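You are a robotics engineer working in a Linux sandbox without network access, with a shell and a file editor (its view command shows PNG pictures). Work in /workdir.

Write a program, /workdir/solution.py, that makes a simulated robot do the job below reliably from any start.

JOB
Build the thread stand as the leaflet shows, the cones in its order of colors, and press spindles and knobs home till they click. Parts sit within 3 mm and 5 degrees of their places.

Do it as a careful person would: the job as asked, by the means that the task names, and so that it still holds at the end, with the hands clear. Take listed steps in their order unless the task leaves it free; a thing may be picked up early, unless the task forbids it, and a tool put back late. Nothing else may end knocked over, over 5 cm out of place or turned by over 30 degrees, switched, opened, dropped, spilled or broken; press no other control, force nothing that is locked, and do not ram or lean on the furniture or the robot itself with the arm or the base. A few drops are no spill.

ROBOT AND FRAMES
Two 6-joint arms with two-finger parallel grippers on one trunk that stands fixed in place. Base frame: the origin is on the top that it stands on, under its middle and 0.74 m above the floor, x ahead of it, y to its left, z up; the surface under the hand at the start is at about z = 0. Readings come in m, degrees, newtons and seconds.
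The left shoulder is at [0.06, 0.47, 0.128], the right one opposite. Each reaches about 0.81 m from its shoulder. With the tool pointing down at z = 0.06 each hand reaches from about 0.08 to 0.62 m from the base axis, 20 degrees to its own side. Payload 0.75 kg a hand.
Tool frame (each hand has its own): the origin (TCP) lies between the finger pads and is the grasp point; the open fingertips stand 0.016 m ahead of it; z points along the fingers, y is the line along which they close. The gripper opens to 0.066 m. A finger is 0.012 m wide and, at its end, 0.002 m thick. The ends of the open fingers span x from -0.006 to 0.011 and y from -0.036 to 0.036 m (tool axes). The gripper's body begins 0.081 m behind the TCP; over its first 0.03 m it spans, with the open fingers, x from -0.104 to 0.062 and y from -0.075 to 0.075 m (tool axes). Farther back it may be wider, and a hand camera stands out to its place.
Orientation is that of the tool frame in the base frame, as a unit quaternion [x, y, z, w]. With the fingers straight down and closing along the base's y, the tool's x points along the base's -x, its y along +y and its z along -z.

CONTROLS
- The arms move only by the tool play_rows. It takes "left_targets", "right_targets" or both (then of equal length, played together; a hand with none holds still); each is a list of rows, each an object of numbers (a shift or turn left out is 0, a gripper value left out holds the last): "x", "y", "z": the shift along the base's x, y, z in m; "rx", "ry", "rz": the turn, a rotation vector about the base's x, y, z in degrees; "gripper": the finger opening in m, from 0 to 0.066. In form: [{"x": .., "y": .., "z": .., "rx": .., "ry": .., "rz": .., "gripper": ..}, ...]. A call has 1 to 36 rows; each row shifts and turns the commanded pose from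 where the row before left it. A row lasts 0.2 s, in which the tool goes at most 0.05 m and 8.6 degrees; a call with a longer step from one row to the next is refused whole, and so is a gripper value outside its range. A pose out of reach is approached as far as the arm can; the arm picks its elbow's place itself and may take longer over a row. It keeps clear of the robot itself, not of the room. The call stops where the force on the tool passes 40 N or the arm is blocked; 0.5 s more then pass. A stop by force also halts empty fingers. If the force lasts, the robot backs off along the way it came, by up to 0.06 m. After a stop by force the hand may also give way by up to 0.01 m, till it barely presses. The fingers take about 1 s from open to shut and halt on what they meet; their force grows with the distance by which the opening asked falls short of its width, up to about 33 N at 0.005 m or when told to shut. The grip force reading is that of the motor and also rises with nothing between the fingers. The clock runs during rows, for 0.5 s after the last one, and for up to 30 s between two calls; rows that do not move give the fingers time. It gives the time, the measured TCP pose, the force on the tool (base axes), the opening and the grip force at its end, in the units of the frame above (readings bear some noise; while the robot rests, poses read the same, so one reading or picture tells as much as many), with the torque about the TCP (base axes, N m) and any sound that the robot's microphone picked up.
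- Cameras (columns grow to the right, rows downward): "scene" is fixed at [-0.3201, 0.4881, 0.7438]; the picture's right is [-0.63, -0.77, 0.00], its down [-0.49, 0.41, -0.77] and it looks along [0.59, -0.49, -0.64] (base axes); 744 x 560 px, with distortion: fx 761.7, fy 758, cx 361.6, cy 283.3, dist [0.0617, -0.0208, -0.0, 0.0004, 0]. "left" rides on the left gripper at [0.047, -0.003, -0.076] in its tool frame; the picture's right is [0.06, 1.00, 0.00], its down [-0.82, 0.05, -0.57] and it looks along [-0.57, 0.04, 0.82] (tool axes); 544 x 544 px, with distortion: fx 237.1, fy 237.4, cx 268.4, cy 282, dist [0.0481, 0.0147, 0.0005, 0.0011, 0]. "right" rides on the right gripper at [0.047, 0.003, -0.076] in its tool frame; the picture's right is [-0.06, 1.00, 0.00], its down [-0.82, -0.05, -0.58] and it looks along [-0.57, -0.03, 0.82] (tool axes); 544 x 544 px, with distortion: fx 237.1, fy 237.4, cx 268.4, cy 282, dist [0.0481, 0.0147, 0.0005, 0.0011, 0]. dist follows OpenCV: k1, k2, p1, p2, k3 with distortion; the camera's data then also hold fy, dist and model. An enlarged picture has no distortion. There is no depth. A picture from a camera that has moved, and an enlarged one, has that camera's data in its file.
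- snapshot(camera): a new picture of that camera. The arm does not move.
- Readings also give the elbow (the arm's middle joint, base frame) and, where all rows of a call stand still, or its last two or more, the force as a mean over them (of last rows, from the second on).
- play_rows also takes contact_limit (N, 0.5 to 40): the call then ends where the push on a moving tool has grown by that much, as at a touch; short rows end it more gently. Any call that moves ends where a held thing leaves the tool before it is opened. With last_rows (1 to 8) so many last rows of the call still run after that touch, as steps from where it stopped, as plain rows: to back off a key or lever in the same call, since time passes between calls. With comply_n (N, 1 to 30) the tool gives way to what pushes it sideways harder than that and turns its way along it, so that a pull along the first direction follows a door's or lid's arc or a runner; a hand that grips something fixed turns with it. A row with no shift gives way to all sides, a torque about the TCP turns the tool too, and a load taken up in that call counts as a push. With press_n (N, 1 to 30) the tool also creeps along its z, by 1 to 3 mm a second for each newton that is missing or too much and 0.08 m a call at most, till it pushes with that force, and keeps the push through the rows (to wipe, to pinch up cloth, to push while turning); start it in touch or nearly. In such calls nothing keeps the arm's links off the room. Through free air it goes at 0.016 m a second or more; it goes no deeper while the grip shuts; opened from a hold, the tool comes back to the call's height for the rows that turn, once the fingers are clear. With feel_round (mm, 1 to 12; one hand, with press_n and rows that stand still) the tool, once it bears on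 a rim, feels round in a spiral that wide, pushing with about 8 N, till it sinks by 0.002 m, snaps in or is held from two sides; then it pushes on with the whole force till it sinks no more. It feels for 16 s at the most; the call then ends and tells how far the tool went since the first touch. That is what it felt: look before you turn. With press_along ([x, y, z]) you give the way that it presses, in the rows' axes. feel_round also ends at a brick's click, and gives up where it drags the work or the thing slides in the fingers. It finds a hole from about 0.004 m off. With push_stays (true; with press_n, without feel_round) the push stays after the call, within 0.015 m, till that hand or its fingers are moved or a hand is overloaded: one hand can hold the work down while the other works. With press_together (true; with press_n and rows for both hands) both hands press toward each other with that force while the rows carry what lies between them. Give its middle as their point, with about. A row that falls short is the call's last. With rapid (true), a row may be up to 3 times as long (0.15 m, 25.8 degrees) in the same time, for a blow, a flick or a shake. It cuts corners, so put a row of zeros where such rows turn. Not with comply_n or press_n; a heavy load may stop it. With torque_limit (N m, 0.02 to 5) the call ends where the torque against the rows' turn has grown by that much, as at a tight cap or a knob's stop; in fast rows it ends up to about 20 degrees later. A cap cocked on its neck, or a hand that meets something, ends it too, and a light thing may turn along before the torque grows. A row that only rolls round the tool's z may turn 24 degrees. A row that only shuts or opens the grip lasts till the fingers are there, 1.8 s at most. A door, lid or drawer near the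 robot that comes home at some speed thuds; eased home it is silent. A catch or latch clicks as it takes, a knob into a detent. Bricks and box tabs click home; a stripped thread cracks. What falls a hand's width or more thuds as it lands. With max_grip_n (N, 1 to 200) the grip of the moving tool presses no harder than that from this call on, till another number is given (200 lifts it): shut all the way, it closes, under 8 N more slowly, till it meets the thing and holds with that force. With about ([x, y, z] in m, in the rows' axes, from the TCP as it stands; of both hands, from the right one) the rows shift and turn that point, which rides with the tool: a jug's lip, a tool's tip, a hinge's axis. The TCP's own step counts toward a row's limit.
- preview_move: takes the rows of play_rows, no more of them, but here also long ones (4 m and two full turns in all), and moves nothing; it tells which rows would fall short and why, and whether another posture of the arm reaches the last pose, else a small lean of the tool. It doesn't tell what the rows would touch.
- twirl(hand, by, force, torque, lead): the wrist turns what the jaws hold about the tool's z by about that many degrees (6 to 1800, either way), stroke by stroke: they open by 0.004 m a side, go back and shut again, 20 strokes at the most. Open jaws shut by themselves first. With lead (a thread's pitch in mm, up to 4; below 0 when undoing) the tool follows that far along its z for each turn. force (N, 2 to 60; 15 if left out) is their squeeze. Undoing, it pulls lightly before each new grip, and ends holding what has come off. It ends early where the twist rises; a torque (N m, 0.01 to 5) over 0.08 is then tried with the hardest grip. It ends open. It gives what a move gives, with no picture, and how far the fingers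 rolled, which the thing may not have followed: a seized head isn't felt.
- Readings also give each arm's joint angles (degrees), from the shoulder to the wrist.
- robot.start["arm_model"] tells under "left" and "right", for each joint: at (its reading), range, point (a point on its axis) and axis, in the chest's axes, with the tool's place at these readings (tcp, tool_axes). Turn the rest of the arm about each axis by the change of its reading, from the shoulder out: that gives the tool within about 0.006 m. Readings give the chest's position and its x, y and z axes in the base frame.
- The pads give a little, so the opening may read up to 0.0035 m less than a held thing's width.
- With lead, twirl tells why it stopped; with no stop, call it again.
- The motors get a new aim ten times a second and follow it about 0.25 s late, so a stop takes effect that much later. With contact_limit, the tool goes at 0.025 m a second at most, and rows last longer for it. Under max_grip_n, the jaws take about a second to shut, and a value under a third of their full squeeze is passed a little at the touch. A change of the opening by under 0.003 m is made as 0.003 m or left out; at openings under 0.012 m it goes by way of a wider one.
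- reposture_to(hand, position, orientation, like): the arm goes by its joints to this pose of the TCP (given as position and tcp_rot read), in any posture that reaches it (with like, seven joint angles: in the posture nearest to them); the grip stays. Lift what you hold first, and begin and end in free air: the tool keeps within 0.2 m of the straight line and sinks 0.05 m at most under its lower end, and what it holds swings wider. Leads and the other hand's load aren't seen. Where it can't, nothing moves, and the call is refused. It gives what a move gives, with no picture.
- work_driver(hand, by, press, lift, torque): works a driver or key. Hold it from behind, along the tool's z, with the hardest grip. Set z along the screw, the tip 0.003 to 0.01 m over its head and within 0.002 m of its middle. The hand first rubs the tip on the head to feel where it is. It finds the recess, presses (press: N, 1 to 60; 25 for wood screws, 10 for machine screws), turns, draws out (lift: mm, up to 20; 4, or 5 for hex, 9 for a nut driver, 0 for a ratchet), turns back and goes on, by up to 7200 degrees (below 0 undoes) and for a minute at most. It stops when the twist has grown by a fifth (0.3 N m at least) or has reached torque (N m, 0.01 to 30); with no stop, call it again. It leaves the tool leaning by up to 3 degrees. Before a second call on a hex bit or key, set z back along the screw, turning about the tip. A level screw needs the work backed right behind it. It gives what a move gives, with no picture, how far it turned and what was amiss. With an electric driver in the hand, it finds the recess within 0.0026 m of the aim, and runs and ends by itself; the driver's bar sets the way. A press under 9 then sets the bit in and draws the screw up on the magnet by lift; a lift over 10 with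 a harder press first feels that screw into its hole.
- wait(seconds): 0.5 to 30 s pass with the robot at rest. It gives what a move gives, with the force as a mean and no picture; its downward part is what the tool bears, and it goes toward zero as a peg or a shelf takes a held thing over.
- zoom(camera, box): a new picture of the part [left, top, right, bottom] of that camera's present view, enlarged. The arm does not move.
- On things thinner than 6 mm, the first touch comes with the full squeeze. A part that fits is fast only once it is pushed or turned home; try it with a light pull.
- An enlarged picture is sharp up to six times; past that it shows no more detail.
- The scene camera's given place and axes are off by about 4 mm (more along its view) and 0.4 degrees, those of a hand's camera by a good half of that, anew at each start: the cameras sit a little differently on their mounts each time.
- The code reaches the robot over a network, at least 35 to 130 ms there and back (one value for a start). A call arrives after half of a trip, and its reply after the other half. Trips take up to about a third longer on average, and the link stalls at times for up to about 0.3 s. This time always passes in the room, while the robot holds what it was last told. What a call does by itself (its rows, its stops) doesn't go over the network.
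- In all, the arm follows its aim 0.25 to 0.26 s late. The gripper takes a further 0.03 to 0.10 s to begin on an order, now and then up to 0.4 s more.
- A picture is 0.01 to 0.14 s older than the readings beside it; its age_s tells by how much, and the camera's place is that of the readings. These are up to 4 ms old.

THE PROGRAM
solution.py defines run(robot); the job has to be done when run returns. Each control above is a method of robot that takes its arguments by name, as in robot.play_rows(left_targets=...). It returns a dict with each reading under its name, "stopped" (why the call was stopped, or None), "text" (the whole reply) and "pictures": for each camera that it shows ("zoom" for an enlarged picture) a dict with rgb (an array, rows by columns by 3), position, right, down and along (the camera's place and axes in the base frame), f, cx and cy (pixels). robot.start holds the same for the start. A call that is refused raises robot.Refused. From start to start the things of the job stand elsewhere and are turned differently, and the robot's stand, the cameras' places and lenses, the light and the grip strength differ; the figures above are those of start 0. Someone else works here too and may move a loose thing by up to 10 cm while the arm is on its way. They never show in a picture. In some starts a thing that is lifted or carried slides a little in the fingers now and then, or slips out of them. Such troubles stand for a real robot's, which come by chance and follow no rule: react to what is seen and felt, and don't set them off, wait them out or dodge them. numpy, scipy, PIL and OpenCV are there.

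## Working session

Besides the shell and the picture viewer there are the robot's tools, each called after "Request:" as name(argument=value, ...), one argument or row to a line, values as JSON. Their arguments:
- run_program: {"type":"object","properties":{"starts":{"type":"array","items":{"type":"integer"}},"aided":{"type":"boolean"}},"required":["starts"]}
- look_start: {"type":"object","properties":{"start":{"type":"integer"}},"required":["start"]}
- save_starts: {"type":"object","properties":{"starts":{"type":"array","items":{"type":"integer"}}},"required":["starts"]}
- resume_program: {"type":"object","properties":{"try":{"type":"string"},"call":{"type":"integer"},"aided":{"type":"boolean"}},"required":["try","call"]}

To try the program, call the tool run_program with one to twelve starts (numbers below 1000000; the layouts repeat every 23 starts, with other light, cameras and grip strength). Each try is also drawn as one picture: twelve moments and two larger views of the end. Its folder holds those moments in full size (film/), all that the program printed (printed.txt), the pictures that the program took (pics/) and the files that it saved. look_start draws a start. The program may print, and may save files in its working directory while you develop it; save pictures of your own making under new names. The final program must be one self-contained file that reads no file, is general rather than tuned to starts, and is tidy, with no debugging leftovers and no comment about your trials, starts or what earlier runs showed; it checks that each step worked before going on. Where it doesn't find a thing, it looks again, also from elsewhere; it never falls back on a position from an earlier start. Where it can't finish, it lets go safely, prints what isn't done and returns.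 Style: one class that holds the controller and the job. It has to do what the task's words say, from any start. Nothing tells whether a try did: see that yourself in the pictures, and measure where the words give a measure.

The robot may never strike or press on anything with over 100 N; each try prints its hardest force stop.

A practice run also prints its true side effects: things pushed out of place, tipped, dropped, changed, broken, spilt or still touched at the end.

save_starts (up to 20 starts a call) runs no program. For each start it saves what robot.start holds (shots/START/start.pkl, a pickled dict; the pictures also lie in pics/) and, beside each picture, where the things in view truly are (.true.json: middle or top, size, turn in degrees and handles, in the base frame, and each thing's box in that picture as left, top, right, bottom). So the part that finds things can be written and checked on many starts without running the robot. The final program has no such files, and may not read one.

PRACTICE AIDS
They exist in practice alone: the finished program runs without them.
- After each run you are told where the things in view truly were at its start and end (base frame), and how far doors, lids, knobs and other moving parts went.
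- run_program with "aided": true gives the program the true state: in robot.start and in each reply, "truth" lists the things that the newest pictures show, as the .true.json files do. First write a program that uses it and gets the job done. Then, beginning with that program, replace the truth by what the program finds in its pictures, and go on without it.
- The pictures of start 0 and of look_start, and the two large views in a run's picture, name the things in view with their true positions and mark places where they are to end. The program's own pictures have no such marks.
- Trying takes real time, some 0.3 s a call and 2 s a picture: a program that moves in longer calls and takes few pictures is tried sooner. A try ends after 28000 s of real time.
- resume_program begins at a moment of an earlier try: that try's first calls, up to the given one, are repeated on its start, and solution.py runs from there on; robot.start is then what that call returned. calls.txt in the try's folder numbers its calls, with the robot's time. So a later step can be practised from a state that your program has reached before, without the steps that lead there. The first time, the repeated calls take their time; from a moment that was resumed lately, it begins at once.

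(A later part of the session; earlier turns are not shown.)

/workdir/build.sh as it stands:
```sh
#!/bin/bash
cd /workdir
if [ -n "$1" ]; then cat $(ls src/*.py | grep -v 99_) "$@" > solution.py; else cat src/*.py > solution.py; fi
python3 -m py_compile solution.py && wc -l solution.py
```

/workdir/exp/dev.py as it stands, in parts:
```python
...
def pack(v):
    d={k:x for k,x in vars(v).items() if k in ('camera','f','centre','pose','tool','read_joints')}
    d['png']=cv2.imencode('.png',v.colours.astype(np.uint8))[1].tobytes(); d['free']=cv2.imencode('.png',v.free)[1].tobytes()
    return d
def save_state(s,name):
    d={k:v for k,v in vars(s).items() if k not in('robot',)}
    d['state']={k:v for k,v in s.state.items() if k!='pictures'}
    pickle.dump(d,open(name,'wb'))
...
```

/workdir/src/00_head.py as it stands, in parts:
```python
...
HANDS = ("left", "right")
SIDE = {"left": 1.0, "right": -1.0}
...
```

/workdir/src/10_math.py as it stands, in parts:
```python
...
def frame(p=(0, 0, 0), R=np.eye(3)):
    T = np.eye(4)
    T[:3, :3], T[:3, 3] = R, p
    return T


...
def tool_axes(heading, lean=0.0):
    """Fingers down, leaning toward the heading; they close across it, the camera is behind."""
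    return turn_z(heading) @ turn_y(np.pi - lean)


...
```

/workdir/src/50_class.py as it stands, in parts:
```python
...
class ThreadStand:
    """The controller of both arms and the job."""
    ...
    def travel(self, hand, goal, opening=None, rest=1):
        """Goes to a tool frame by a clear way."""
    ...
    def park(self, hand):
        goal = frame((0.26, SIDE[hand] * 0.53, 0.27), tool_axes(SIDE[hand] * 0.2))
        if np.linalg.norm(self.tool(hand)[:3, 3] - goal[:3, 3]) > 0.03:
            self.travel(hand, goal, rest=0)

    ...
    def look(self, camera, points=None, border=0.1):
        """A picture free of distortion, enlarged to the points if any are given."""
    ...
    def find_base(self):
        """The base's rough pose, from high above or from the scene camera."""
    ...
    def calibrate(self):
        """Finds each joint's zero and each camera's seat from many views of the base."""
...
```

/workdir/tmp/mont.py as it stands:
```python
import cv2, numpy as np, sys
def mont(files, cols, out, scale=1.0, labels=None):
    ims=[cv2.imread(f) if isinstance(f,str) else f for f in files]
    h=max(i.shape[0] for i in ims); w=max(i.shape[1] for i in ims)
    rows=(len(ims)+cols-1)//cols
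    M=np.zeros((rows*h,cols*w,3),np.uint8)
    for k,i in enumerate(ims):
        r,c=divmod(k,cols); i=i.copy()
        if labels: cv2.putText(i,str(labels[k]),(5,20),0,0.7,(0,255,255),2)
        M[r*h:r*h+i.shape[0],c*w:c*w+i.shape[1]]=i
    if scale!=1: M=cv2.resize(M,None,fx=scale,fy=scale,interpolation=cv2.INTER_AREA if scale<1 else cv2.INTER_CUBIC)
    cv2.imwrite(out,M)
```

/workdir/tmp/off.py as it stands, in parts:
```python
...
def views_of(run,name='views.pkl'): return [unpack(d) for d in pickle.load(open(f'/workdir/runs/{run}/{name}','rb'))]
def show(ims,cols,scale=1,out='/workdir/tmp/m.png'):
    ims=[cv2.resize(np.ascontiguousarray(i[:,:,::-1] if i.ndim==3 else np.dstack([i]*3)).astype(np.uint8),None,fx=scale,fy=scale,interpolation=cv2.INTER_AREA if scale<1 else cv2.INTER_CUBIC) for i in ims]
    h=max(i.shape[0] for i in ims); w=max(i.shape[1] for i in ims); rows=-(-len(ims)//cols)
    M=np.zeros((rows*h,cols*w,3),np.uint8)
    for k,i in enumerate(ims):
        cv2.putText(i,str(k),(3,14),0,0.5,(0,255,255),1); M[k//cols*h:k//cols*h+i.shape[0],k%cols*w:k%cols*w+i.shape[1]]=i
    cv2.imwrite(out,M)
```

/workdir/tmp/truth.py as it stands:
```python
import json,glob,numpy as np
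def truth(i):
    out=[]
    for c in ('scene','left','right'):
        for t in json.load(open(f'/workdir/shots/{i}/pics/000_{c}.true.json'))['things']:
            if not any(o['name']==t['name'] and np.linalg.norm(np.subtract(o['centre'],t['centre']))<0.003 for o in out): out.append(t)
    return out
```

```bash
cd /workdir && cat src/50_class.py
```

```text
class Trouble(Exception):
    """A step that did not work out."""


class ThreadStand:
    """The controller of both arms and the job."""

    def __init__(self, robot):
        self.robot, self.state = robot, robot.start
        self.lens = {name: picture for name, picture in robot.start["pictures"].items()}
        self.arm = {hand: self.new_arm(hand) for hand in HANDS}
        self.base = None
        self.parts = []
        self.fixtures = {"trunk": np.r_[balls_between((0, 0, 0.03), (0, 0, 0.06), 0.055), balls_between((0, 0, 0.095), (-0.154, 0, 0.563), 0.025)]}
        for hand, arm in self.arm.items():
            self.rebase(hand)
            foot = arm.shoulder * (1, 1, 0)
            self.fixtures[hand] = np.r_[balls_between(foot + 0.03 * UP, foot + 0.13 * UP, 0.07), carry_balls(frame(foot), balls_in_ring(0.09, 0.005, 0.015, 30))]
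        self.sounds = []

    # ---- Arms

    def new_arm(self, hand):
        picture = self.lens[hand]
        arm = Record(shoulder=np.add(self.state["arm_model"][hand]["point"][1], self.state["chest position"]).round(3),
                     zero=np.zeros(6), held=None)
        arm.told_mount = arm.mount = inverse(self.reading(hand)) @ self.camera_frame(picture)
        return arm

    @staticmethod
    def camera_frame(picture):
        u, _, vt = np.linalg.svd(np.stack([picture["right"], picture["down"], picture["along"]], 1))
        return frame(picture["position"], u @ vt)

    def reading(self, hand):
        return frame(self.state[hand + "_position"], Rotation.from_quat(self.state[hand + "_tcp_rot"]).as_matrix())

    def joints(self, hand):
        """The true joint angles: those read, plus each joint's calibrated zero."""
        arm = self.arm[hand]
        return arm_angles(arm.shoulder, self.reading(hand)) + arm.zero

    def tool(self, hand, q=None):
        return arm_points(self.arm[hand].shoulder, self.joints(hand) if q is None else q)[2]

    def solve(self, hand, T):
        """Joint angles for a tool frame, or None beyond the arm's reach."""
        q = arm_angles(self.arm[hand].shoulder, T)
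        return q if (q > JOINT_LOW).all() and (q < JOINT_HIGH).all() else None

    def play(self, hand, rows, **options):
        try:
            self.state = self.robot.play_rows(**{hand + "_targets": rows}, **options)
        except self.robot.Refused as refusal:
            raise Trouble(f"a move was refused ({refusal})")
        self.heard(self.state)
        return self.state["stopped"]

    def heard(self, reply):
        self.sounds += [str(value) for key, value in reply.items() if "sound" in key or "heard" in key]

    def drive(self, hand, path, rest=0, opening=None, push=None, touching=False, **options):
        """Runs through joint angles, one row each, aiming ahead by each joint's friction and sag.

        push is a (point, force) that the hand is to exert at the end."""
        arm = self.arm[hand]
        start = anchor = self.joints(hand)
        way, rows = np.zeros(6), []
        for q in path:
            moving = np.abs(q - anchor) > np.radians(0.05)
            way, anchor = np.where(moving, np.sign(q - anchor), way), np.where(moving, q, anchor)
            aim = q + way * FRICTION + self.sag(hand, q)
            if push:
                aim += joint_torques(arm.shoulder, q, *push) / STIFFNESS
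            last, arm.command = arm.command, self.tool(hand, aim - arm.zero)
            step = np.r_[arm.command[:3, 3] - last[:3, 3], np.degrees(turn_vector(arm.command[:3, :3] @ last[:3, :3].T))]
            n = int(np.ceil(max(np.linalg.norm(step[:3]) / 0.049, np.linalg.norm(step[3:]) / 8.4, 1e-6)))
            rows += [dict(zip(("x", "y", "z", "rx", "ry", "rz"), map(float, step / n)))] * n
        if opening is not None:
            rows[0] = dict(rows[0], gripper=float(opening))
        rows += [{}] * rest
        stopped = None
        while rows and not stopped:
            stopped, rows = self.play(hand, rows[:36], **options), rows[36:]
        q = self.joints(hand)
        ahead = aim - q - self.sag(hand, q)
        if stopped:
            self.rebase(hand)
        elif not (push or touching):
            stuck = (len(path) < 3) & (way * (q - start) < np.radians(0.04))
            due = np.where(way == 0, np.clip(ahead, -FRICTION, FRICTION), way * (FRICTION - stuck * np.radians(0.12)))
            gain = np.where(np.abs(due - ahead) > np.radians(0.8), 0.8, arm.doubt)
            arm.command, arm.doubt = self.tool(hand, aim + gain * (due - ahead) - arm.zero), max(0.35, 0.7 * arm.doubt)
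        return stopped

    def rebase(self, hand):
        """Takes the commanded pose to be the one that holds the arm where it is."""
        arm, q = self.arm[hand], self.joints(hand)
        arm.command, arm.doubt = self.tool(hand, q + self.sag(hand, q) - arm.zero), 1.0

    def sag(self, hand, q):
        return SAG * joint_torques(self.arm[hand].shoulder, q, self.tool(hand, q)[:3, 3], UP)

    def glide(self, hand, goal, speed=0.05, **options):
        """Moves the tool along a straight line to a frame."""
        T = self.tool(hand)
        shift, swing = goal[:3, 3] - T[:3, 3], turn_vector(goal[:3, :3] @ T[:3, :3].T)
        n = int(np.ceil(max(np.linalg.norm(shift), 0.25 * np.linalg.norm(swing), 1e-6) / (0.2 * speed)))
        path = [arm_angles(self.arm[hand].shoulder, frame(T[:3, 3] + s * shift, turn(s * swing) @ T[:3, :3])) for s in np.arange(1, n + 1) / n]
        return self.drive(hand, path, **options)

    def steer(self, hand, goal, point, **options):
        """One short step that brings a point of the tool to where the goal frame has it, with as few joints as will do."""
        arm, now = self.arm[hand], self.joints(hand)
        q = arm_angles(arm.shoulder, goal)
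        held = np.abs(q - now) < np.radians([0.12, 0.15, 0, 0.3, 0, 0.5])
        q[held] = now[held]
        for _ in range(2):
            T = self.tool(hand, q)
            at = carry(T, point)
            J = np.array([joint_torques(arm.shoulder, q, at, *np.split(row, 2)) for row in np.diag([5, 5, 2, 0.1, 0.1, 0.03])])
            miss = np.r_[(carry(goal, point) - at) * (5, 5, 2), turn_vector(goal[:3, :3] @ T[:3, :3].T) * (0.1, 0.1, 0.03)]
            sideways = turn_z(q[0])[:, 1] @ (carry(goal, point) - at)
            held[3] &= abs(sideways) < 0.0005
            q[~held] += np.linalg.lstsq(J[:, ~held], miss, rcond=None)[0]
        return self.drive(hand, [q], **options)

    def miss(self, hand, goal, point):
        return carry(self.tool(hand), point) - carry(goal, point)

    def settle(self, hand, goal, point=(0, 0, 0), within=0.0006, tries=10):
        """Nudges the tool till a point of it lies where the goal frame has it, judged mainly across the table."""
        for _ in range(tries):
            if np.linalg.norm(self.miss(hand, goal, point) * (1, 1, 0.35)) < within:
                break
            self.steer(hand, goal, point)

    def grip(self, hand, opening, **options):
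        self.play(hand, [{"gripper": float(opening)}], **options)
        return self.state[hand + "_grip_width"]

    # ---- Keeping clear

    def obstacles(self, hand, without=()):
        balls = [b for name, b in self.fixtures.items() if name not in without]
        balls += [carry_balls(p.pose, BALLS[p.kind]) for p in self.parts
                  if p.pose is not None and p.hand is None and not any(p is w for w in without)]
        if self.base is not None and "base" not in without:
            balls.append(carry_balls(self.base, BALLS["base"]))
        other = HANDS[hand == "left"]
        elbow, wrist, T = arm_points(self.arm[other].shoulder, self.joints(other))
        balls += [balls_between(self.arm[other].shoulder, elbow, 0.06), balls_between(elbow, wrist, 0.06),
                  balls_between(wrist, T[:3, 3], 0.06), [[*carry(T, (0, 0, -0.1)), 0.13]]]
        return np.concatenate(balls)

    def gap(self, hand, q, balls, boxes, load=None):
        """The least distance of the arm, its hand and its load from the balls and the table."""
        shoulder = self.arm[hand].shoulder
        elbow, wrist, T = arm_points(shoulder, q)
        middle, half = boxes
        gaps = [gap_to_boxes(boxes, T, balls), (carry(T, middle)[:, 2] - half @ np.abs(T[2, :3])).min() + 0.006]
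        far = balls[np.linalg.norm(balls[:, :3] - shoulder, axis=1) > 0.17]
        gaps += [gap_to_link(shoulder, elbow, 0.035, far), gap_to_link(elbow, wrist, 0.032, far)]
        if load is not None:
            load = carry_balls(T, load)
            gaps += [gap_to_balls(load, balls), (load[:, 2] - load[:, 3]).min()]
        return min(gaps)

    def load(self, hand):
        part = self.arm[hand].held
        return None if part is None else carry_balls(part.in_hand, BALLS[part.kind])

    def width(self, hand):
        return min(self.state[hand + "_grip_width"], OPEN)

    def route(self, hand, goal, opening=None, margin=0.02):
        """Joint angles of a clear way to the goal's joint angles, or None."""
        arm, start = self.arm[hand], self.joints(hand)
        balls, load = self.obstacles(hand), self.load(hand)
        boxes = hand_boxes(max(self.width(hand), opening or 0))
        ends = [(self.tool(hand, q)[:3, 3], self.gap(hand, q, balls, boxes, load)) for q in (start, goal)]

        def raised(q, z, inward):
            T = self.tool(hand, q)
            T[:2, 3] += inward * unit((arm.shoulder - T[:3, 3])[:2])
            T[2, 3] = max(T[2, 3], z)
            return np.clip(arm_angles(arm.shoulder, T), JOINT_LOW, JOINT_HIGH)

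        def clear(a, b):
            for s in np.random.default_rng(0).permutation(np.linspace(0, 1, int(np.abs(b - a) @ (0.6, 0.6, 0.5, 0.25, 0.25, 0.12) / 0.012) + 2)):
                q = a + s * (b - a)
                p = self.tool(hand, q)[:3, 3]
                need = min([margin] + [g - 0.002 + 0.1 * np.linalg.norm(p - end) for end, g in ends])
                if self.gap(hand, q, balls, boxes, load) < need:
                    return False
            return True

        if clear(start, goal):
            return [goal]
        low = min(end[2] for end, _ in ends)
        for inward in (0.0, 0.06, -0.06, 0.12):
            for z in np.arange(low + 0.04, 0.43, 0.03):
                a, b = raised(start, z, inward), raised(goal, z, inward)
                if clear(a, b) and clear(start, a) and clear(b, goal):
                    return [a, b, goal]
        rng = np.random.default_rng(1)
        trees = ([[start]], [[goal]])
        for n in range(400):
            mine, theirs = trees[n % 2], trees[1 - n % 2]
            branch = mine[rng.integers(len(mine))]
            T = self.tool(hand, branch[-1] + rng.normal(0, (0, 0, 0, 0.1, 0.1, 0.5)))
            q = self.solve(hand, shifted(T, rng.normal((0, 0, 0.03), 0.05)))
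            if q is not None and clear(branch[-1], q):
                mine.append(branch + [q])
                other = min(theirs, key=lambda b: np.abs(b[-1] - q) @ (0.6, 0.6, 0.5, 0.25, 0.25, 0.12))
                if clear(q, other[-1]):
                    way = mine[-1] + other[::-1]
                    return (way[::-1] if n % 2 else way)[1:]
        return None

    def travel(self, hand, goal, opening=None, rest=1):
        """Goes to a tool frame by a clear way."""
        q = self.solve(hand, goal)
        way = None if q is None else self.route(hand, q, opening)
        if way is None:
            raise Trouble(f"no clear way for the {hand} hand")
        speed, path, before = 0.026 if self.arm[hand].held else 0.04, [], self.joints(hand)
        for after in way:
            frames = [self.tool(hand, before + s * (after - before)) for s in np.linspace(0, 1, 5)]
            rows = sum(max(np.linalg.norm(a[:3, 3] - b[:3, 3]) / speed, np.linalg.norm(turn_vector(a[:3, :3] @ b[:3, :3].T)) / 0.125)
                       for a, b in zip(frames, frames[1:]))
            if rows > 0.02:
                n = int(np.ceil(rows)) + 2
                shares = np.cumsum(np.minimum(np.minimum(np.arange(n), np.arange(n)[::-1]) + 1, 3))
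                path += [before + s * (after - before) for s in shares / shares[-1]]
                before = after
        stopped = self.drive(hand, path or [q], rest=rest, opening=opening)
        if stopped or np.linalg.norm(self.tool(hand)[:3, 3] - goal[:3, 3]) > 0.02:
            raise Trouble(f"the {hand} hand did not get there ({stopped})")

    def park(self, hand):
        goal = frame((0.26, SIDE[hand] * 0.53, 0.27), tool_axes(SIDE[hand] * 0.2))
        if np.linalg.norm(self.tool(hand)[:3, 3] - goal[:3, 3]) > 0.03:
            self.travel(hand, goal, rest=0)

    # ---- Cameras

    def look(self, camera, points=None, border=0.1):
        """A picture free of distortion, enlarged to the points if any are given."""
        lens = self.lens[camera]
        size = np.array(lens["rgb"].shape[1::-1], float)
        box = np.r_[0, 0, size]
        if points is not None:
            pose = self.camera_frame(lens) if camera == "scene" else self.tool(camera) @ self.arm[camera].mount
            c = carry(inverse(pose), points)
            n = c[:, :2] / np.maximum(c[:, 2:], 0.3 * np.linalg.norm(c, axis=1, keepdims=True))
            r2 = (n ** 2).sum(1, keepdims=True)
            k1, k2 = lens.get("dist", (0, 0))[:2]
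            pixels = np.clip(n * (1 + k1 * r2 + k2 * r2 ** 2) * lens["f"] + (lens["cx"], lens["cy"]), 0, size)
            half = size * np.clip((np.ptp(pixels, axis=0) / size).max() * (1 + 2 * border), 1 / 6, 1) / 2
            middle = np.clip((pixels.min(0) + pixels.max(0)) / 2, half, size - half)
            box = np.clip(np.r_[middle - half, middle + half], 0, np.r_[size, size])
        picture = self.robot.zoom(camera=camera, box=[round(float(b), 1) for b in box])["pictures"]["zoom"]
        return self.make_view(camera, picture)

    def make_view(self, camera, picture):
        view = new_view(picture["rgb"])
        view.camera, view.f, view.centre, view.pose = camera, picture["f"], np.array([picture["cx"], picture["cy"]]), self.camera_frame(picture)
        if camera in HANDS:
            arm = self.arm[camera]
            view.read_joints = arm_angles(arm.shoulder, view.pose @ inverse(arm.told_mount))
            view.tool = self.tool(camera, view.read_joints + arm.zero)
            view.pose = view.tool @ arm.mount
            w = self.width(camera) / 2
            for s in (-1, 1):
                corners = [(x, s * (w + y), z) for z, xs, ys in FINGER for x in xs for y in ys]
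                outline = np.clip(project(view, carry(view.tool, corners)), -3e4, 3e4).astype(np.int32)
                cv2.fillConvexPoly(view.free, cv2.convexHull(outline), 0)
        return view

    # ---- Calibration

    def find_base(self):
        """The base's rough pose, from high above or from the scene camera."""
        for hand, x, y, heading in (("left", 0.22, 0.1, 0.0), ("right", 0.22, -0.1, 0.0), ("left", 0.12, 0.12, -0.3),
                                    ("right", 0.3, -0.13, 0.3), ("left", 0.3, 0.16, -0.3), ("right", 0.12, -0.14, 0.3)):
            self.park(HANDS[hand == "left"])
            self.travel(hand, frame((x, y, 0.29), tool_axes(heading)))
            for camera in (hand, "scene"):
                fit = spot_base(self.look(camera))
                if fit:
                    return level_pose((*fit.pose[:2, 3], np.arctan2(fit.pose[1, 0], fit.pose[0, 0])), BASE_TOP)
        raise Trouble("the base was not found")

    def calibration_frames(self, hand):
        """Tool frames that show the base with the wrist set in many ways."""
        shoulder, side = self.arm[hand].shoulder, SIDE[hand]
        for heading, lean, tip, height, aside in ((0, 0, 0, 0.22, 0.04), (75, 0, 0, 0.22, 0.03), (-60, 0, 0, 0.22, 0.05), (0, 0, 0, 0.3, 0.1),
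                                                  (-30, 25, 0, 0.22, 0.0), (-70, 35, 0, 0.22, -0.04), (-120, 0, 0, 0.22, 0.05), (-60, 10, 25, 0.22, 0.0),
                                                  (-60, 10, -25, 0.22, 0.0), (20, -15, 0, 0.22, 0.03), (-90, 15, 0, 0.27, 0.0), (-10, 30, 0, 0.24, 0.08)):
            R = turn_z(side * np.radians(heading)) @ turn(np.radians([tip, 0, 0])) @ tool_axes(0, np.radians(lean))
            sight = R @ unit(np.array([-0.2, 0, 1.0]))
            target = self.base[:3, 3] + (0, side * aside, 0)
            T = frame(target + sight * (height - BASE_TOP) / sight[2] + 0.03 * R[:, 0] * (-1, -1, 0), R)
            T[0, 3] = np.clip(T[0, 3], 0.08, 0.36)
            for _ in range(8):
                if self.solve(hand, T) is not None:
                    yield T
                    break
                T = shifted(T, 0.015 * unit((shoulder - T[:3, 3]) * (1, 1, 0)))

    def calibrate(self):
        """Finds each joint's zero and each camera's seat from many views of the base."""
        shots = []
        corners = [(x, y, 0) for x in (-0.18, 0.18) for y in (-0.06, 0.05)]
        for hand in HANDS:
            self.park(HANDS[hand == "left"])
            for T in self.calibration_frames(hand):
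                try:
                    self.travel(hand, T, rest=2)
                except Trouble:
                    continue
                view = self.look(hand, carry(self.base, corners))
                fit = spot_base(view)
                if fit:
                    shots.append(Record(hand=hand, q=view.read_joints, base=inverse(view.pose) @ fit.pose,
                                        root=np.linalg.cholesky(np.linalg.inv(fit.cover + np.diag(np.square([2e-4] * 3 + [8e-4] * 3)))).T))
                    self.fit_arms(shots)
        self.shots = shots
        if min(sum(s.hand == hand for s in shots) for hand in HANDS) < 4:
            raise Trouble("too few views of the base to calibrate the arms")

    def fit_arms(self, shots):
        spread = np.tile([0.015, 0.008, 0.008, 0.025, 0.025, 0.025, 0.0025, 0.0025, 0.0025, 0.004, 0.004, 0.004], 2)
        first = {hand: 12 * k for k, hand in enumerate(HANDS)}

        def mount(x, hand):
            return self.arm[hand].told_mount @ frame(x[first[hand] + 6:][:3], turn(x[first[hand] + 9:][:3]))

        def misses(x):
            mounts, base, out = {hand: mount(x, hand) for hand in HANDS}, inverse(level_pose(x[24:], BASE_TOP)), [x[:24] / spread]
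            for s in shots:
                D = base @ self.tool(s.hand, s.q + x[first[s.hand]:][:6]) @ mounts[s.hand] @ s.base
                out.append(s.root @ np.r_[D[:3, 3], cv2.Rodrigues(D[:3, :3])[0].ravel()])
            return np.concatenate(out)

        x = np.r_[getattr(self, "zeros", np.zeros(24)), self.base[:2, 3], np.arctan2(self.base[1, 0], self.base[0, 0])]
        fit = least_squares(misses, x, x_scale=0.01, loss="soft_l1", f_scale=2.5, max_nfev=25)
        self.zeros, self.base = fit.x[:24], level_pose(fit.x[24:], BASE_TOP)
        self.misses = fit.fun[24:].reshape(-1, 6)
        for hand, arm in self.arm.items():
            arm.zero, arm.mount = fit.x[first[hand]:][:6], mount(fit.x, hand)
```

```bash
cd /workdir && cat exp/dev.py exp/t2.py exp/t4.py exp/t5.py tmp/off.py; ls runs; ls shots/0 shots/0/*; nproc; free -g; df -h /workdir
```

```text
import pickle, time, os
np.set_printoptions(precision=2,suppress=True,linewidth=200)
def pack(v):
    d={k:x for k,x in vars(v).items() if k in ('camera','f','centre','pose','tool','read_joints')}
    d['png']=cv2.imencode('.png',v.colours.astype(np.uint8))[1].tobytes(); d['free']=cv2.imencode('.png',v.free)[1].tobytes()
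    return d
def save_state(s,name):
    d={k:v for k,v in vars(s).items() if k not in('robot',)}
    d['state']={k:v for k,v in s.state.items() if k!='pictures'}
    pickle.dump(d,open(name,'wb'))
def load_state(robot,path):
    s=ThreadStand.__new__(ThreadStand); vars(s).update(pickle.load(open(path,'rb'))); s.robot=robot
    return s
def resume(robot,run,name='state.pkl'):
    s=load_state(robot,f'/workdir/runs/{run}/{name}'); s.state=robot.start; s.views=[]
    for h,a in s.arm.items():
        if not hasattr(a,'command'): s.rebase(h)
    return s
def snap(s,cam,points=None,border=0.1):
    v=s.look(cam,points,border); s.views.append(pack(v)); pickle.dump(s.views,open('views.pkl','wb')); return v
def around(p,r,h=0): return [np.add(p,d) for d in ((r,0,0),(-r,0,0),(0,r,0),(0,-r,0),(r,0,h),(-r,0,h),(0,r,h),(0,-r,h))]
def info(s,h): 
    st=s.state
    return f"t{st['t']:.1f} p{s.tool(h)[:3,3]*1e3} F{np.array(st[h+'_ft_force'])} w{st[h+'_grip_width']*1e3:.1f} g{st[h+'_finger_force']} stop={st['stopped']}"
def gauge(s,c):
    b=carry(s.base,(0,-.006,0)); a=np.arctan2(b[1],b[0])-np.arctan2(c[1],c[0])
    return lambda *p: turn_z(a)@np.array(p,float)
def fitpart(v,kind,T,spread,reaches=(0.004,0.002,0.001,0.0005),**k):
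    return fit_pose(v if isinstance(v,list) else [v],lambda eye:turned_edges(kind,eye),T,spread,reaches,**k)
def extra(s):
    return [l for l in s.state['text'].split('\n') if not l.startswith(('left','right','chest','t:'))]
def run(robot):
    s=ThreadStand(robot)
    s.base=s.find_base()
    s.calibrate()
    print('rms',np.sqrt((s.misses**2).mean(0)),'max',abs(s.misses).max(), len(s.shots))
    views=[]
    for hand in HANDS[::-1]:
        s.park(HANDS[hand=='left'])
        for x,y,z,h,l in ((0.13,0.24,0.28,0,0),(0.27,0.08,0.28,0,0),(0.3,0.3,0.28,0,0),(0.44,0.3,0.28,0,8),(0.4,0.1,0.28,0,12)):
            try: s.travel(hand,frame((x,SIDE[hand]*y,z),tool_axes(h,np.radians(l))),rest=2)
            except Trouble as e: print(e); continue
            views.append(pack(s.look(hand)))
    s.park('left')
    views.append(pack(s.look('scene')))
    pickle.dump(views,open('views.pkl','wb'))
    save_state(s,'state.pkl')
    print(os.getcwd(), os.path.exists('/workdir/NOTES.md'))
def run(robot):
    s=resume(robot,'013_start0')
    P=gauge(s,(0.269,0.007)); h='left'
    sp=P(0.222,0.293,0.005)
    v=snap(s,h,around(sp+(0,0,0.02),0.012,0.08))
    f=fitpart(v,'spindle',frame(sp),(0.004,0.004,0.0003,0.01,0.01,0),pivot=(0,0,0.096)); print(f.share,f.pose[:3,3]*1e3)
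    S=f.pose
    R=tool_axes(np.radians(-27))
    G=frame(carry(S,(0,0,0.096-0.008))-0.002*R[:,0],R)
    print('settle',s.settle(h,shifted(G,(0,0,0.03)))*1e3,info(s,h))
    s.glide(h,G,0.04,rest=1); print(info(s,h))
    print('settle',s.settle(h,G)*1e3,info(s,h))
    snap(s,h,around(sp+(0,0,0.02),0.012,0.08))
    s.grip(h,0); print(info(s,h))
    s.play(h,[{}]*3); print(info(s,h))
    inh=inverse(s.tool(h))@S; print(inh[:3,3]*1e3)
    snap(s,h,around(sp+(0,0,0.02),0.012,0.08))
    s.glide(h,shifted(s.tool(h),(0,0,0.03)),0.03); print(info(s,h))
    s.glide(h,shifted(s.tool(h),(0,0,0.10)),0.1,rest=2); print(info(s,h))
    v=snap(s,h,carry(s.tool(h)@inh,around((0,0,0),0.012,0.1)))
    f=fitpart(v,'spindle',inh,(0.003,0.003,0.003,0.03,0.03,0),pivot=(0,0,0.085),carrier=lambda v:v.tool); print(f.share,f.pose[:3,3]*1e3,f.pose[:3,2]*57.3,np.sqrt(np.diag(f.cover))*1e3)
    inh=f.pose
    part=Record(kind='spindle',pose=None,hand=h,in_hand=inh); s.arm[h].held=part
    s.fixtures['rack']=np.concatenate([carry_balls(frame(P(*p)),BALLS[k]) for k,p in (('post',(.281,.314,.005)),('post',(.241,.233,.005)),('spindle',(.261,.274,.005)),('spindle',(.202,.253,.005)),('spindle',(.242,.334,.005)))])
    hole=carry(s.base,(HOLE_X[2],0,0))
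    T=frame(hole+(0,0,0.02),turn_z(np.radians(-60)))@inverse(frame(R=turn_z(np.radians(27)))@frame())
    Rt=tool_axes(np.radians(-60)); 
    ax=Rt@inh[:3,2]; Rt=turn(np.cross(ax,UP))@Rt
    T=frame(hole+(0,0,0.02)-Rt@inh[:3,3],Rt)
    s.travel(h,T,rest=2); print(info(s,h))
    snap(s,h)
    snap(s,h,carry(s.tool(h)@inh,around((0,0,-0.03),0.012,0.13)))
    s.goal=T
    save_state(s,'state.pkl')
def run(robot):
    s=resume(robot,'014_start0'); h='left'; arm=s.arm[h]
    inh=s.arm[h].held.in_hand; foot=inh[:3,3]
    hole=carry(s.base,(HOLE_X[2],0,0))
    def rel(): return (carry(s.tool(h),foot)-hole)*1e3
    G=shifted(s.goal,(0,0,-0.02))
    s.glide(h,shifted(G,(0,0,0.012)),0.04)
    for k in range(4):
        s.steer(h,shifted(G,(0,0,0.006)),foot)
        s.settle(h,shifted(G,(0,0,0.002)),foot); print('settle',rel())
        s.steer(h,shifted(G,(0,0,-0.005)),foot,touching=True); print(rel(),info(s,h))
        if rel()[2]<-2: break
    s.glide(h,shifted(G,(0,0,-0.015)),0.02,touching=True); print(rel(),info(s,h),extra(s))
    s.grip(h,0.024); arm.held=None
    top=hole+(0,0,0.0825); R=tool_axes(np.radians(-60))
    foot=np.array([0.002,0,0.016]); hole=top
    G=frame(top-R@foot,R)
    s.glide(h,shifted(G,(0,0,0.008)),0.05); s.grip(h,0); print(info(s,h))
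    s.settle(h,shifted(G,(0,0,0.003)),foot,0.001); print(rel())
    save_state(s,'state.pkl'); print('calls so far')
    snap(s,h,around(top,0.015,-0.08))
    s.steer(h,shifted(G,(0,0,-0.002)),foot,touching=True); print(rel(),info(s,h))
    q0=s.solve(h,G); log=[]
    for n in (5,10,15,20,24,28,32,35,38,20,0):
        s.drive(h,[q0],rest=1,push=(top,(0,0,-n)))
        q=s.joints(h); T=s.reading(h)
        meas=joint_torques(arm.shoulder,q-arm.zero,T[:3,3],-np.array(s.state[h+'_ft_force']),-np.array(s.state[h+'_moment']))
        lead=arm_angles(arm.shoulder,arm.command)+arm.zero-q-s.sag(h,q)
        print(n,rel(),np.array(s.state[h+'_ft_force']),s.state['stopped'],extra(s),'\n    ',meas,np.degrees(lead),np.degrees(q-q0))
    snap(s,h,around(top,0.015,-0.08))
import sys,pickle,glob,json,re,os; sys.path.insert(0,'/workdir/tmp')
import numpy as np
exec(''.join(open(f).read() for f in sorted(glob.glob('/workdir/src/[0-8]*.py'))))
from truth import truth
from mont import mont
np.set_printoptions(precision=2,suppress=True,linewidth=200)
def loadpic(path):
    j=json.load(open(path[:-4]+'.json')); j={k:(np.array(v,float) if isinstance(v,list) else v) for k,v in j.items()}
    j['rgb']=cv2.imread(path)[:,:,::-1].copy(); return j
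class Fake:
    Refused=Exception
    def __init__(s,st): s.start=pickle.load(open(f'/workdir/shots/{st%23}/start.pkl','rb'))
def unpack(d):
    rgb=cv2.imdecode(np.frombuffer(d['png'],np.uint8),1)
    v=new_view(rgb); v.rgb=rgb; vars(v).update({k:x for k,x in d.items() if k not in('png','free')})
    v.free=cv2.imdecode(np.frombuffer(d['free'],np.uint8),0)
    return v
def draw(v,T,edges,im=None,col=(255,0,0)):
    im=v.colours.astype(np.uint8) if im is None else im
    if callable(edges): edges=edges(carry(inverse(T),v.pose[:3,3]))
    for p in project(v,carry(T,edges[:,:3])):
        if np.abs(p).max()<2000: cv2.circle(im,(int(p[0]*16),int(p[1]*16)),12,col,-1,cv2.LINE_AA,4)
    return im
def views_of(run,name='views.pkl'): return [unpack(d) for d in pickle.load(open(f'/workdir/runs/{run}/{name}','rb'))]
def show(ims,cols,scale=1,out='/workdir/tmp/m.png'):
    ims=[cv2.resize(np.ascontiguousarray(i[:,:,::-1] if i.ndim==3 else np.dstack([i]*3)).astype(np.uint8),None,fx=scale,fy=scale,interpolation=cv2.INTER_AREA if scale<1 else cv2.INTER_CUBIC) for i in ims]
    h=max(i.shape[0] for i in ims); w=max(i.shape[1] for i in ims); rows=-(-len(ims)//cols)
    M=np.zeros((rows*h,cols*w,3),np.uint8)
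    for k,i in enumerate(ims):
        cv2.putText(i,str(k),(3,14),0,0.5,(0,255,255),1); M[k//cols*h:k//cols*h+i.shape[0],k%cols*w:k%cols*w+i.shape[1]]=i
    cv2.imwrite(out,M)
003_start2
004_start5
005_start2
005_start21
006_start2
007_start2
008_start2
009_start1
010_start2
010_start5
011_start18
011_start22
011_start43
011_start6
012_start0
012_start2
012_start3
012_start6
013_start0
014_start0
015_start0
016_start0
017_start0
018_start0
019_start0
020_start0
021_start0
021_start6
022_start0
023_start0
024_start0
025_start0
shots/0/start.pkl

shots/0:
pics
start.pkl

shots/0/pics:
000_left.json
000_left.png
000_left.true.json
000_right.json
000_right.png
000_right.true.json
000_scene.json
000_scene.png
000_scene.true.json
2
               total        used        free      shared  buff/cache   available
Mem:               3           0           3           0           0           3
Swap:              0           0           0
Filesystem      Size  Used Avail Use% Mounted on
/dev/vda        252G  1.9G   80G   3% /
```

View /workdir/start0/pics/000_scene.png

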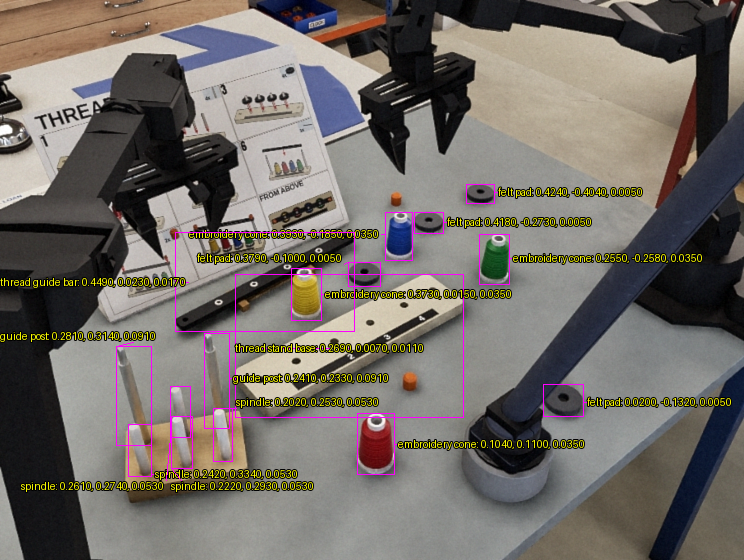

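```bash
cd /workdir && cat tmp/truth.py && cat shots/0/pics/000_scene.true.json | head -c 2500; echo; cat > tmp/a.py <<'E'
exec(open('/workdir/tmp/off.py').read())
vs=views_of('012_start0')
show([v.rgb for v in vs],4,0.7)
E
python3 tmp/a.py
```

```text
import json,glob,numpy as np
def truth(i):
    out=[]
    for c in ('scene','left','right'):
        for t in json.load(open(f'/workdir/shots/{i}/pics/000_{c}.true.json'))['things']:
            if not any(o['name']==t['name'] and np.linalg.norm(np.subtract(o['centre'],t['centre']))<0.003 for o in out): out.append(t)
    return out
{"time_s": 0.0, "things": [{"name": "thread stand base", "centre": [0.269, 0.007, 0.011], "size": [0.336, 0.084, 0.021], "yaw": -92.0, "tilt": 0, "foot_top_z": [0.0, 0.021], "box": [235, 274, 463, 417]}, {"name": "felt pad", "centre": [0.379, -0.1, 0.005], "size": [0.048, 0.048, 0.01], "yaw": 95.0, "tilt": 0, "foot_top_z": [0.0, 0.01], "box": [348, 262, 380, 286]}, {"name": "embroidery cone", "centre": [0.373, 0.015, 0.035], "size": [0.044, 0.042, 0.07], "yaw": 2.0, "tilt": 0, "foot_top_z": [0.0, 0.07], "box": [291, 268, 321, 320]}, {"name": "felt pad", "centre": [0.424, -0.404, 0.005], "size": [0.048, 0.048, 0.01], "yaw": -24.0, "tilt": 0, "foot_top_z": [0.0, 0.01], "box": [466, 184, 494, 203]}, {"name": "embroidery cone", "centre": [0.104, 0.11, 0.035], "size": [0.044, 0.042, 0.07], "yaw": 20.0, "tilt": 0, "foot_top_z": [0.0, 0.07], "box": [357, 413, 394, 474]}, {"name": "felt pad", "centre": [0.418, -0.273, 0.005], "size": [0.048, 0.048, 0.01], "yaw": 145.0, "tilt": 0, "foot_top_z": [0.0, 0.01], "box": [414, 212, 443, 233]}, {"name": "embroidery cone", "centre": [0.393, -0.185, 0.035], "size": [0.044, 0.042, 0.07], "yaw": -100.0, "tilt": 0, "foot_top_z": [0.0, 0.07], "box": [385, 212, 412, 260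]}, {"name": "felt pad", "centre": [0.02, -0.132, 0.005], "size": [0.048, 0.048, 0.01], "yaw": 139.0, "tilt": 0, "foot_top_z": [0.0, 0.01], "box": [543, 384, 583, 416]}, {"name": "embroidery cone", "centre": [0.255, -0.258, 0.035], "size": [0.044, 0.042, 0.07], "yaw": 167.0, "tilt": 0, "foot_top_z": [0.0, 0.07], "box": [479, 234, 509, 284]}, {"name": "thread guide bar", "centre": [0.449, 0.023, 0.017], "size": [0.32, 0.022, 0.009], "yaw": -87.0, "tilt": 0, "foot_top_z": [0.012, 0.021], "box": [175, 232, 354, 331]}, {"name": "guide post", "centre": [0.281, 0.314, 0.091], "size": [0.012, 0.012, 0.171], "yaw": -117.0, "tilt": 0, "foot_top_z": [0.005, 0.176], "box": [116, 346, 151, 445]}, {"name": "guide post", "centre": [0.241, 0.233, 0.091], "size": [0.012, 0.012, 0.171], "yaw": -117.0, "tilt": 0, "foot_top_z": [0.005, 0.176], "box": [204, 333, 229, 428]}, {"name": "spindle", "centre": [0.242, 0.334, 0.053], "size": [0.012, 0.012, 0.096], "yaw": -117.0, "tilt": 0, "foot_top_z": [0.005, 0.101], "box": [128, 424, 151, 476]}, {"name": "spindle", "centre": [0.222, 0.293, 0.053], "size": [0.012, 0.012, 0.096], "yaw": -117.0, "tilt": 0, "foot_top_z": [0.005, 0.101], "box": [171, 416, 192, 468]}, {"name": "spindle", "centre": [0.202, 0.253, 0.053], "size": [0.012, 0.012, 0.
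```

View /workdir/tmp/m.png

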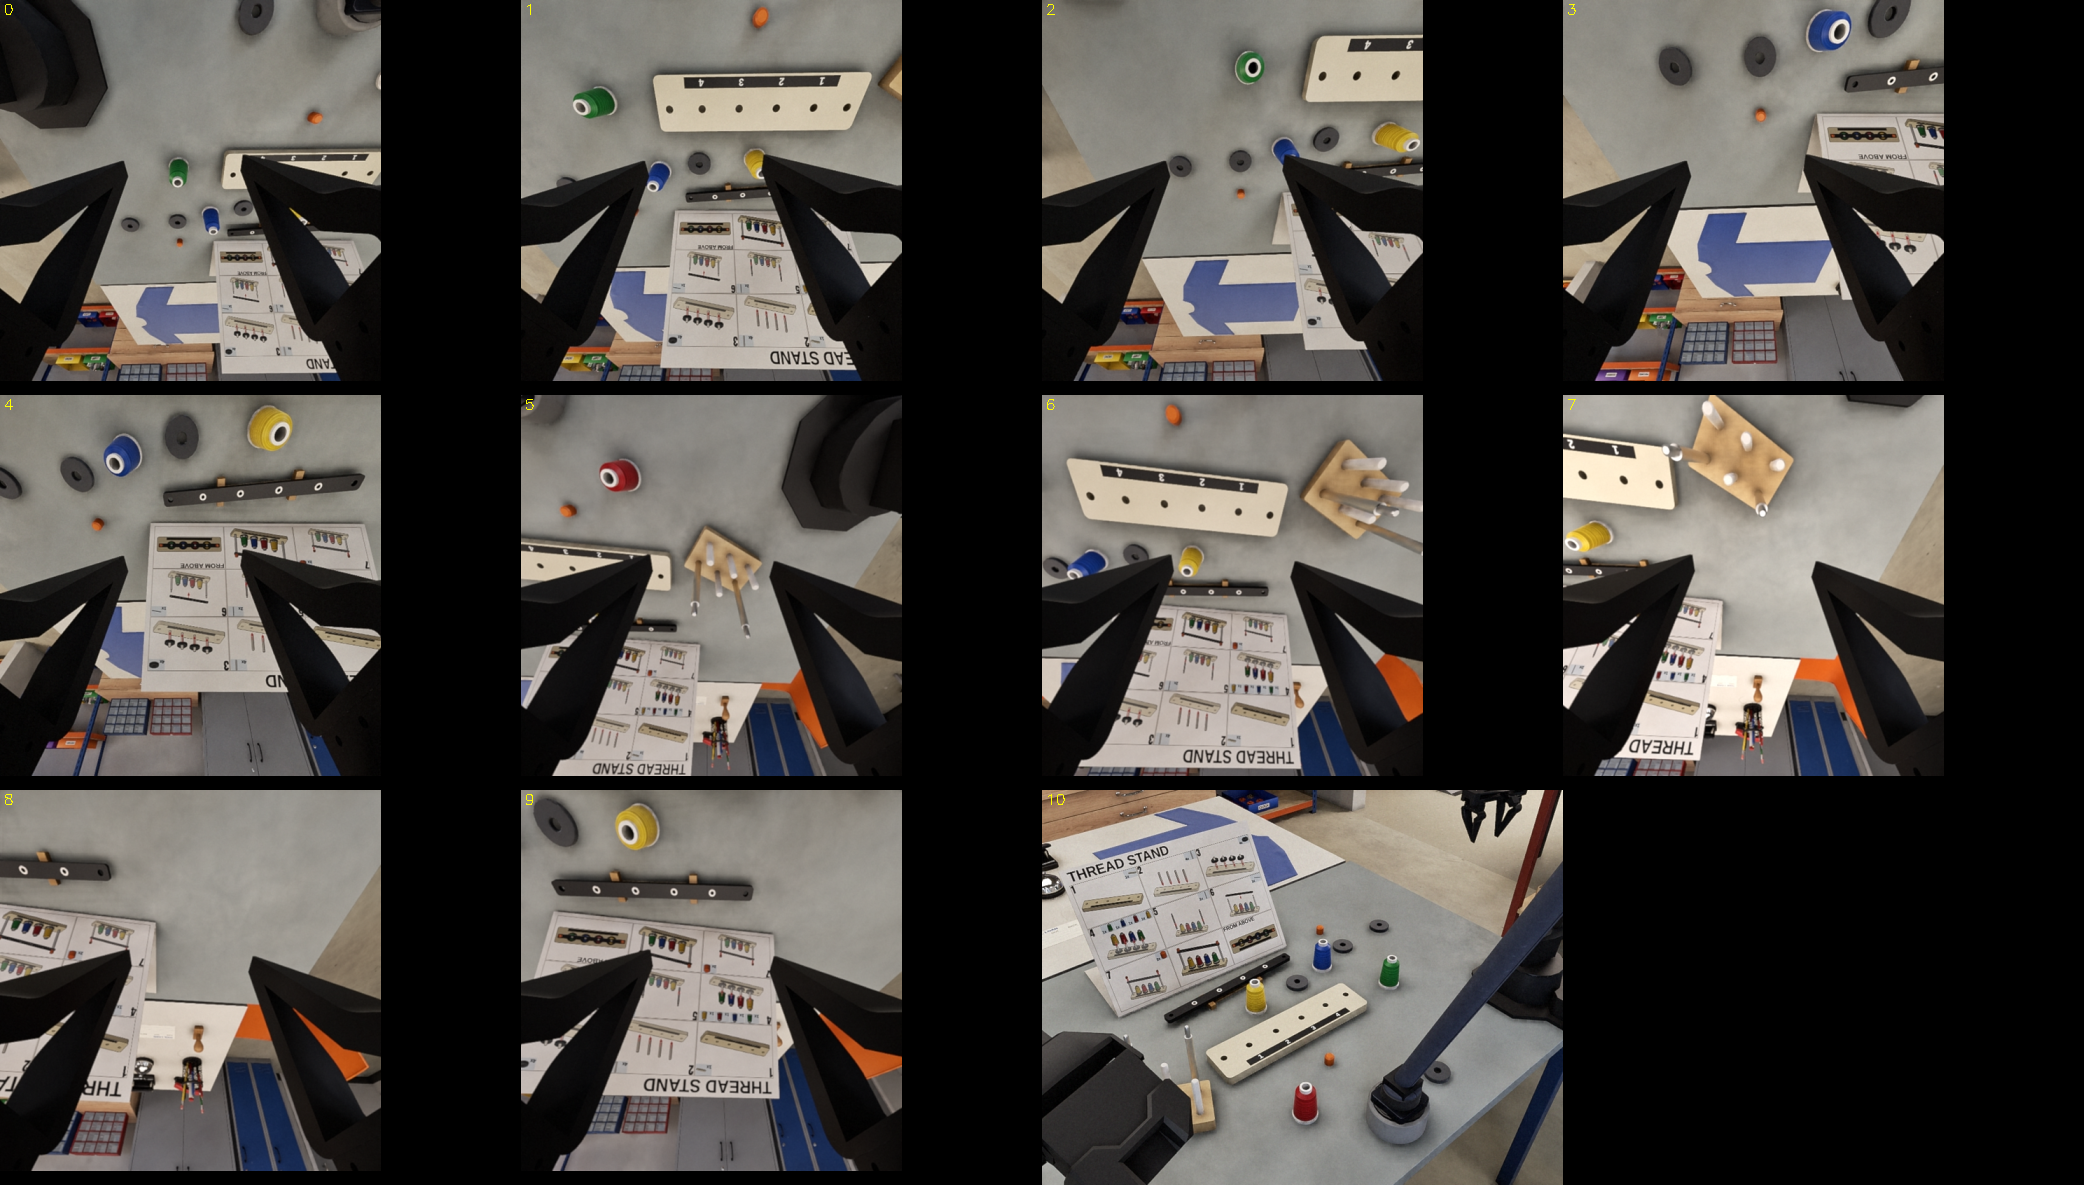

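```bash
cd /workdir && cat > exp/t2.py <<'E'
def run(robot):
    s=ThreadStand(robot)
    s.base=s.find_base()
    s.calibrate()
    print('rms',np.sqrt((s.misses**2).mean(0)),'max %.1f'%abs(s.misses).max(), len(s.shots), 't',s.state['t'])
    views=[]
    for hand in HANDS[::-1]:
        s.park(HANDS[hand=='left'])
        for x,y,z,h,l in ((0.13,0.24,0.28,0,0),(0.27,0.08,0.28,0,0),(0.3,0.3,0.28,0,0),(0.44,0.3,0.28,0,8),(0.4,0.1,0.28,0,12)):
            try: s.travel(hand,frame((x,SIDE[hand]*y,z),tool_axes(h,np.radians(l))),rest=2)
            except Trouble as e: print(e); continue
            views.append(pack(s.look(hand)))
    s.park('left')
    views.append(pack(s.look('scene')))
    views.append(pack(s.look('scene',[(x,y,z) for x,z in ((0.45,0),(0.55,0),(0.7,0.3),(0.58,0.3)) for y in (-0.24,0.32)],0)))
    pickle.dump(views,open('views.pkl','wb'))
    save_state(s,'state.pkl')
E
./build.sh exp/dev.py exp/t2.py
```

```text
814 solution.py
```

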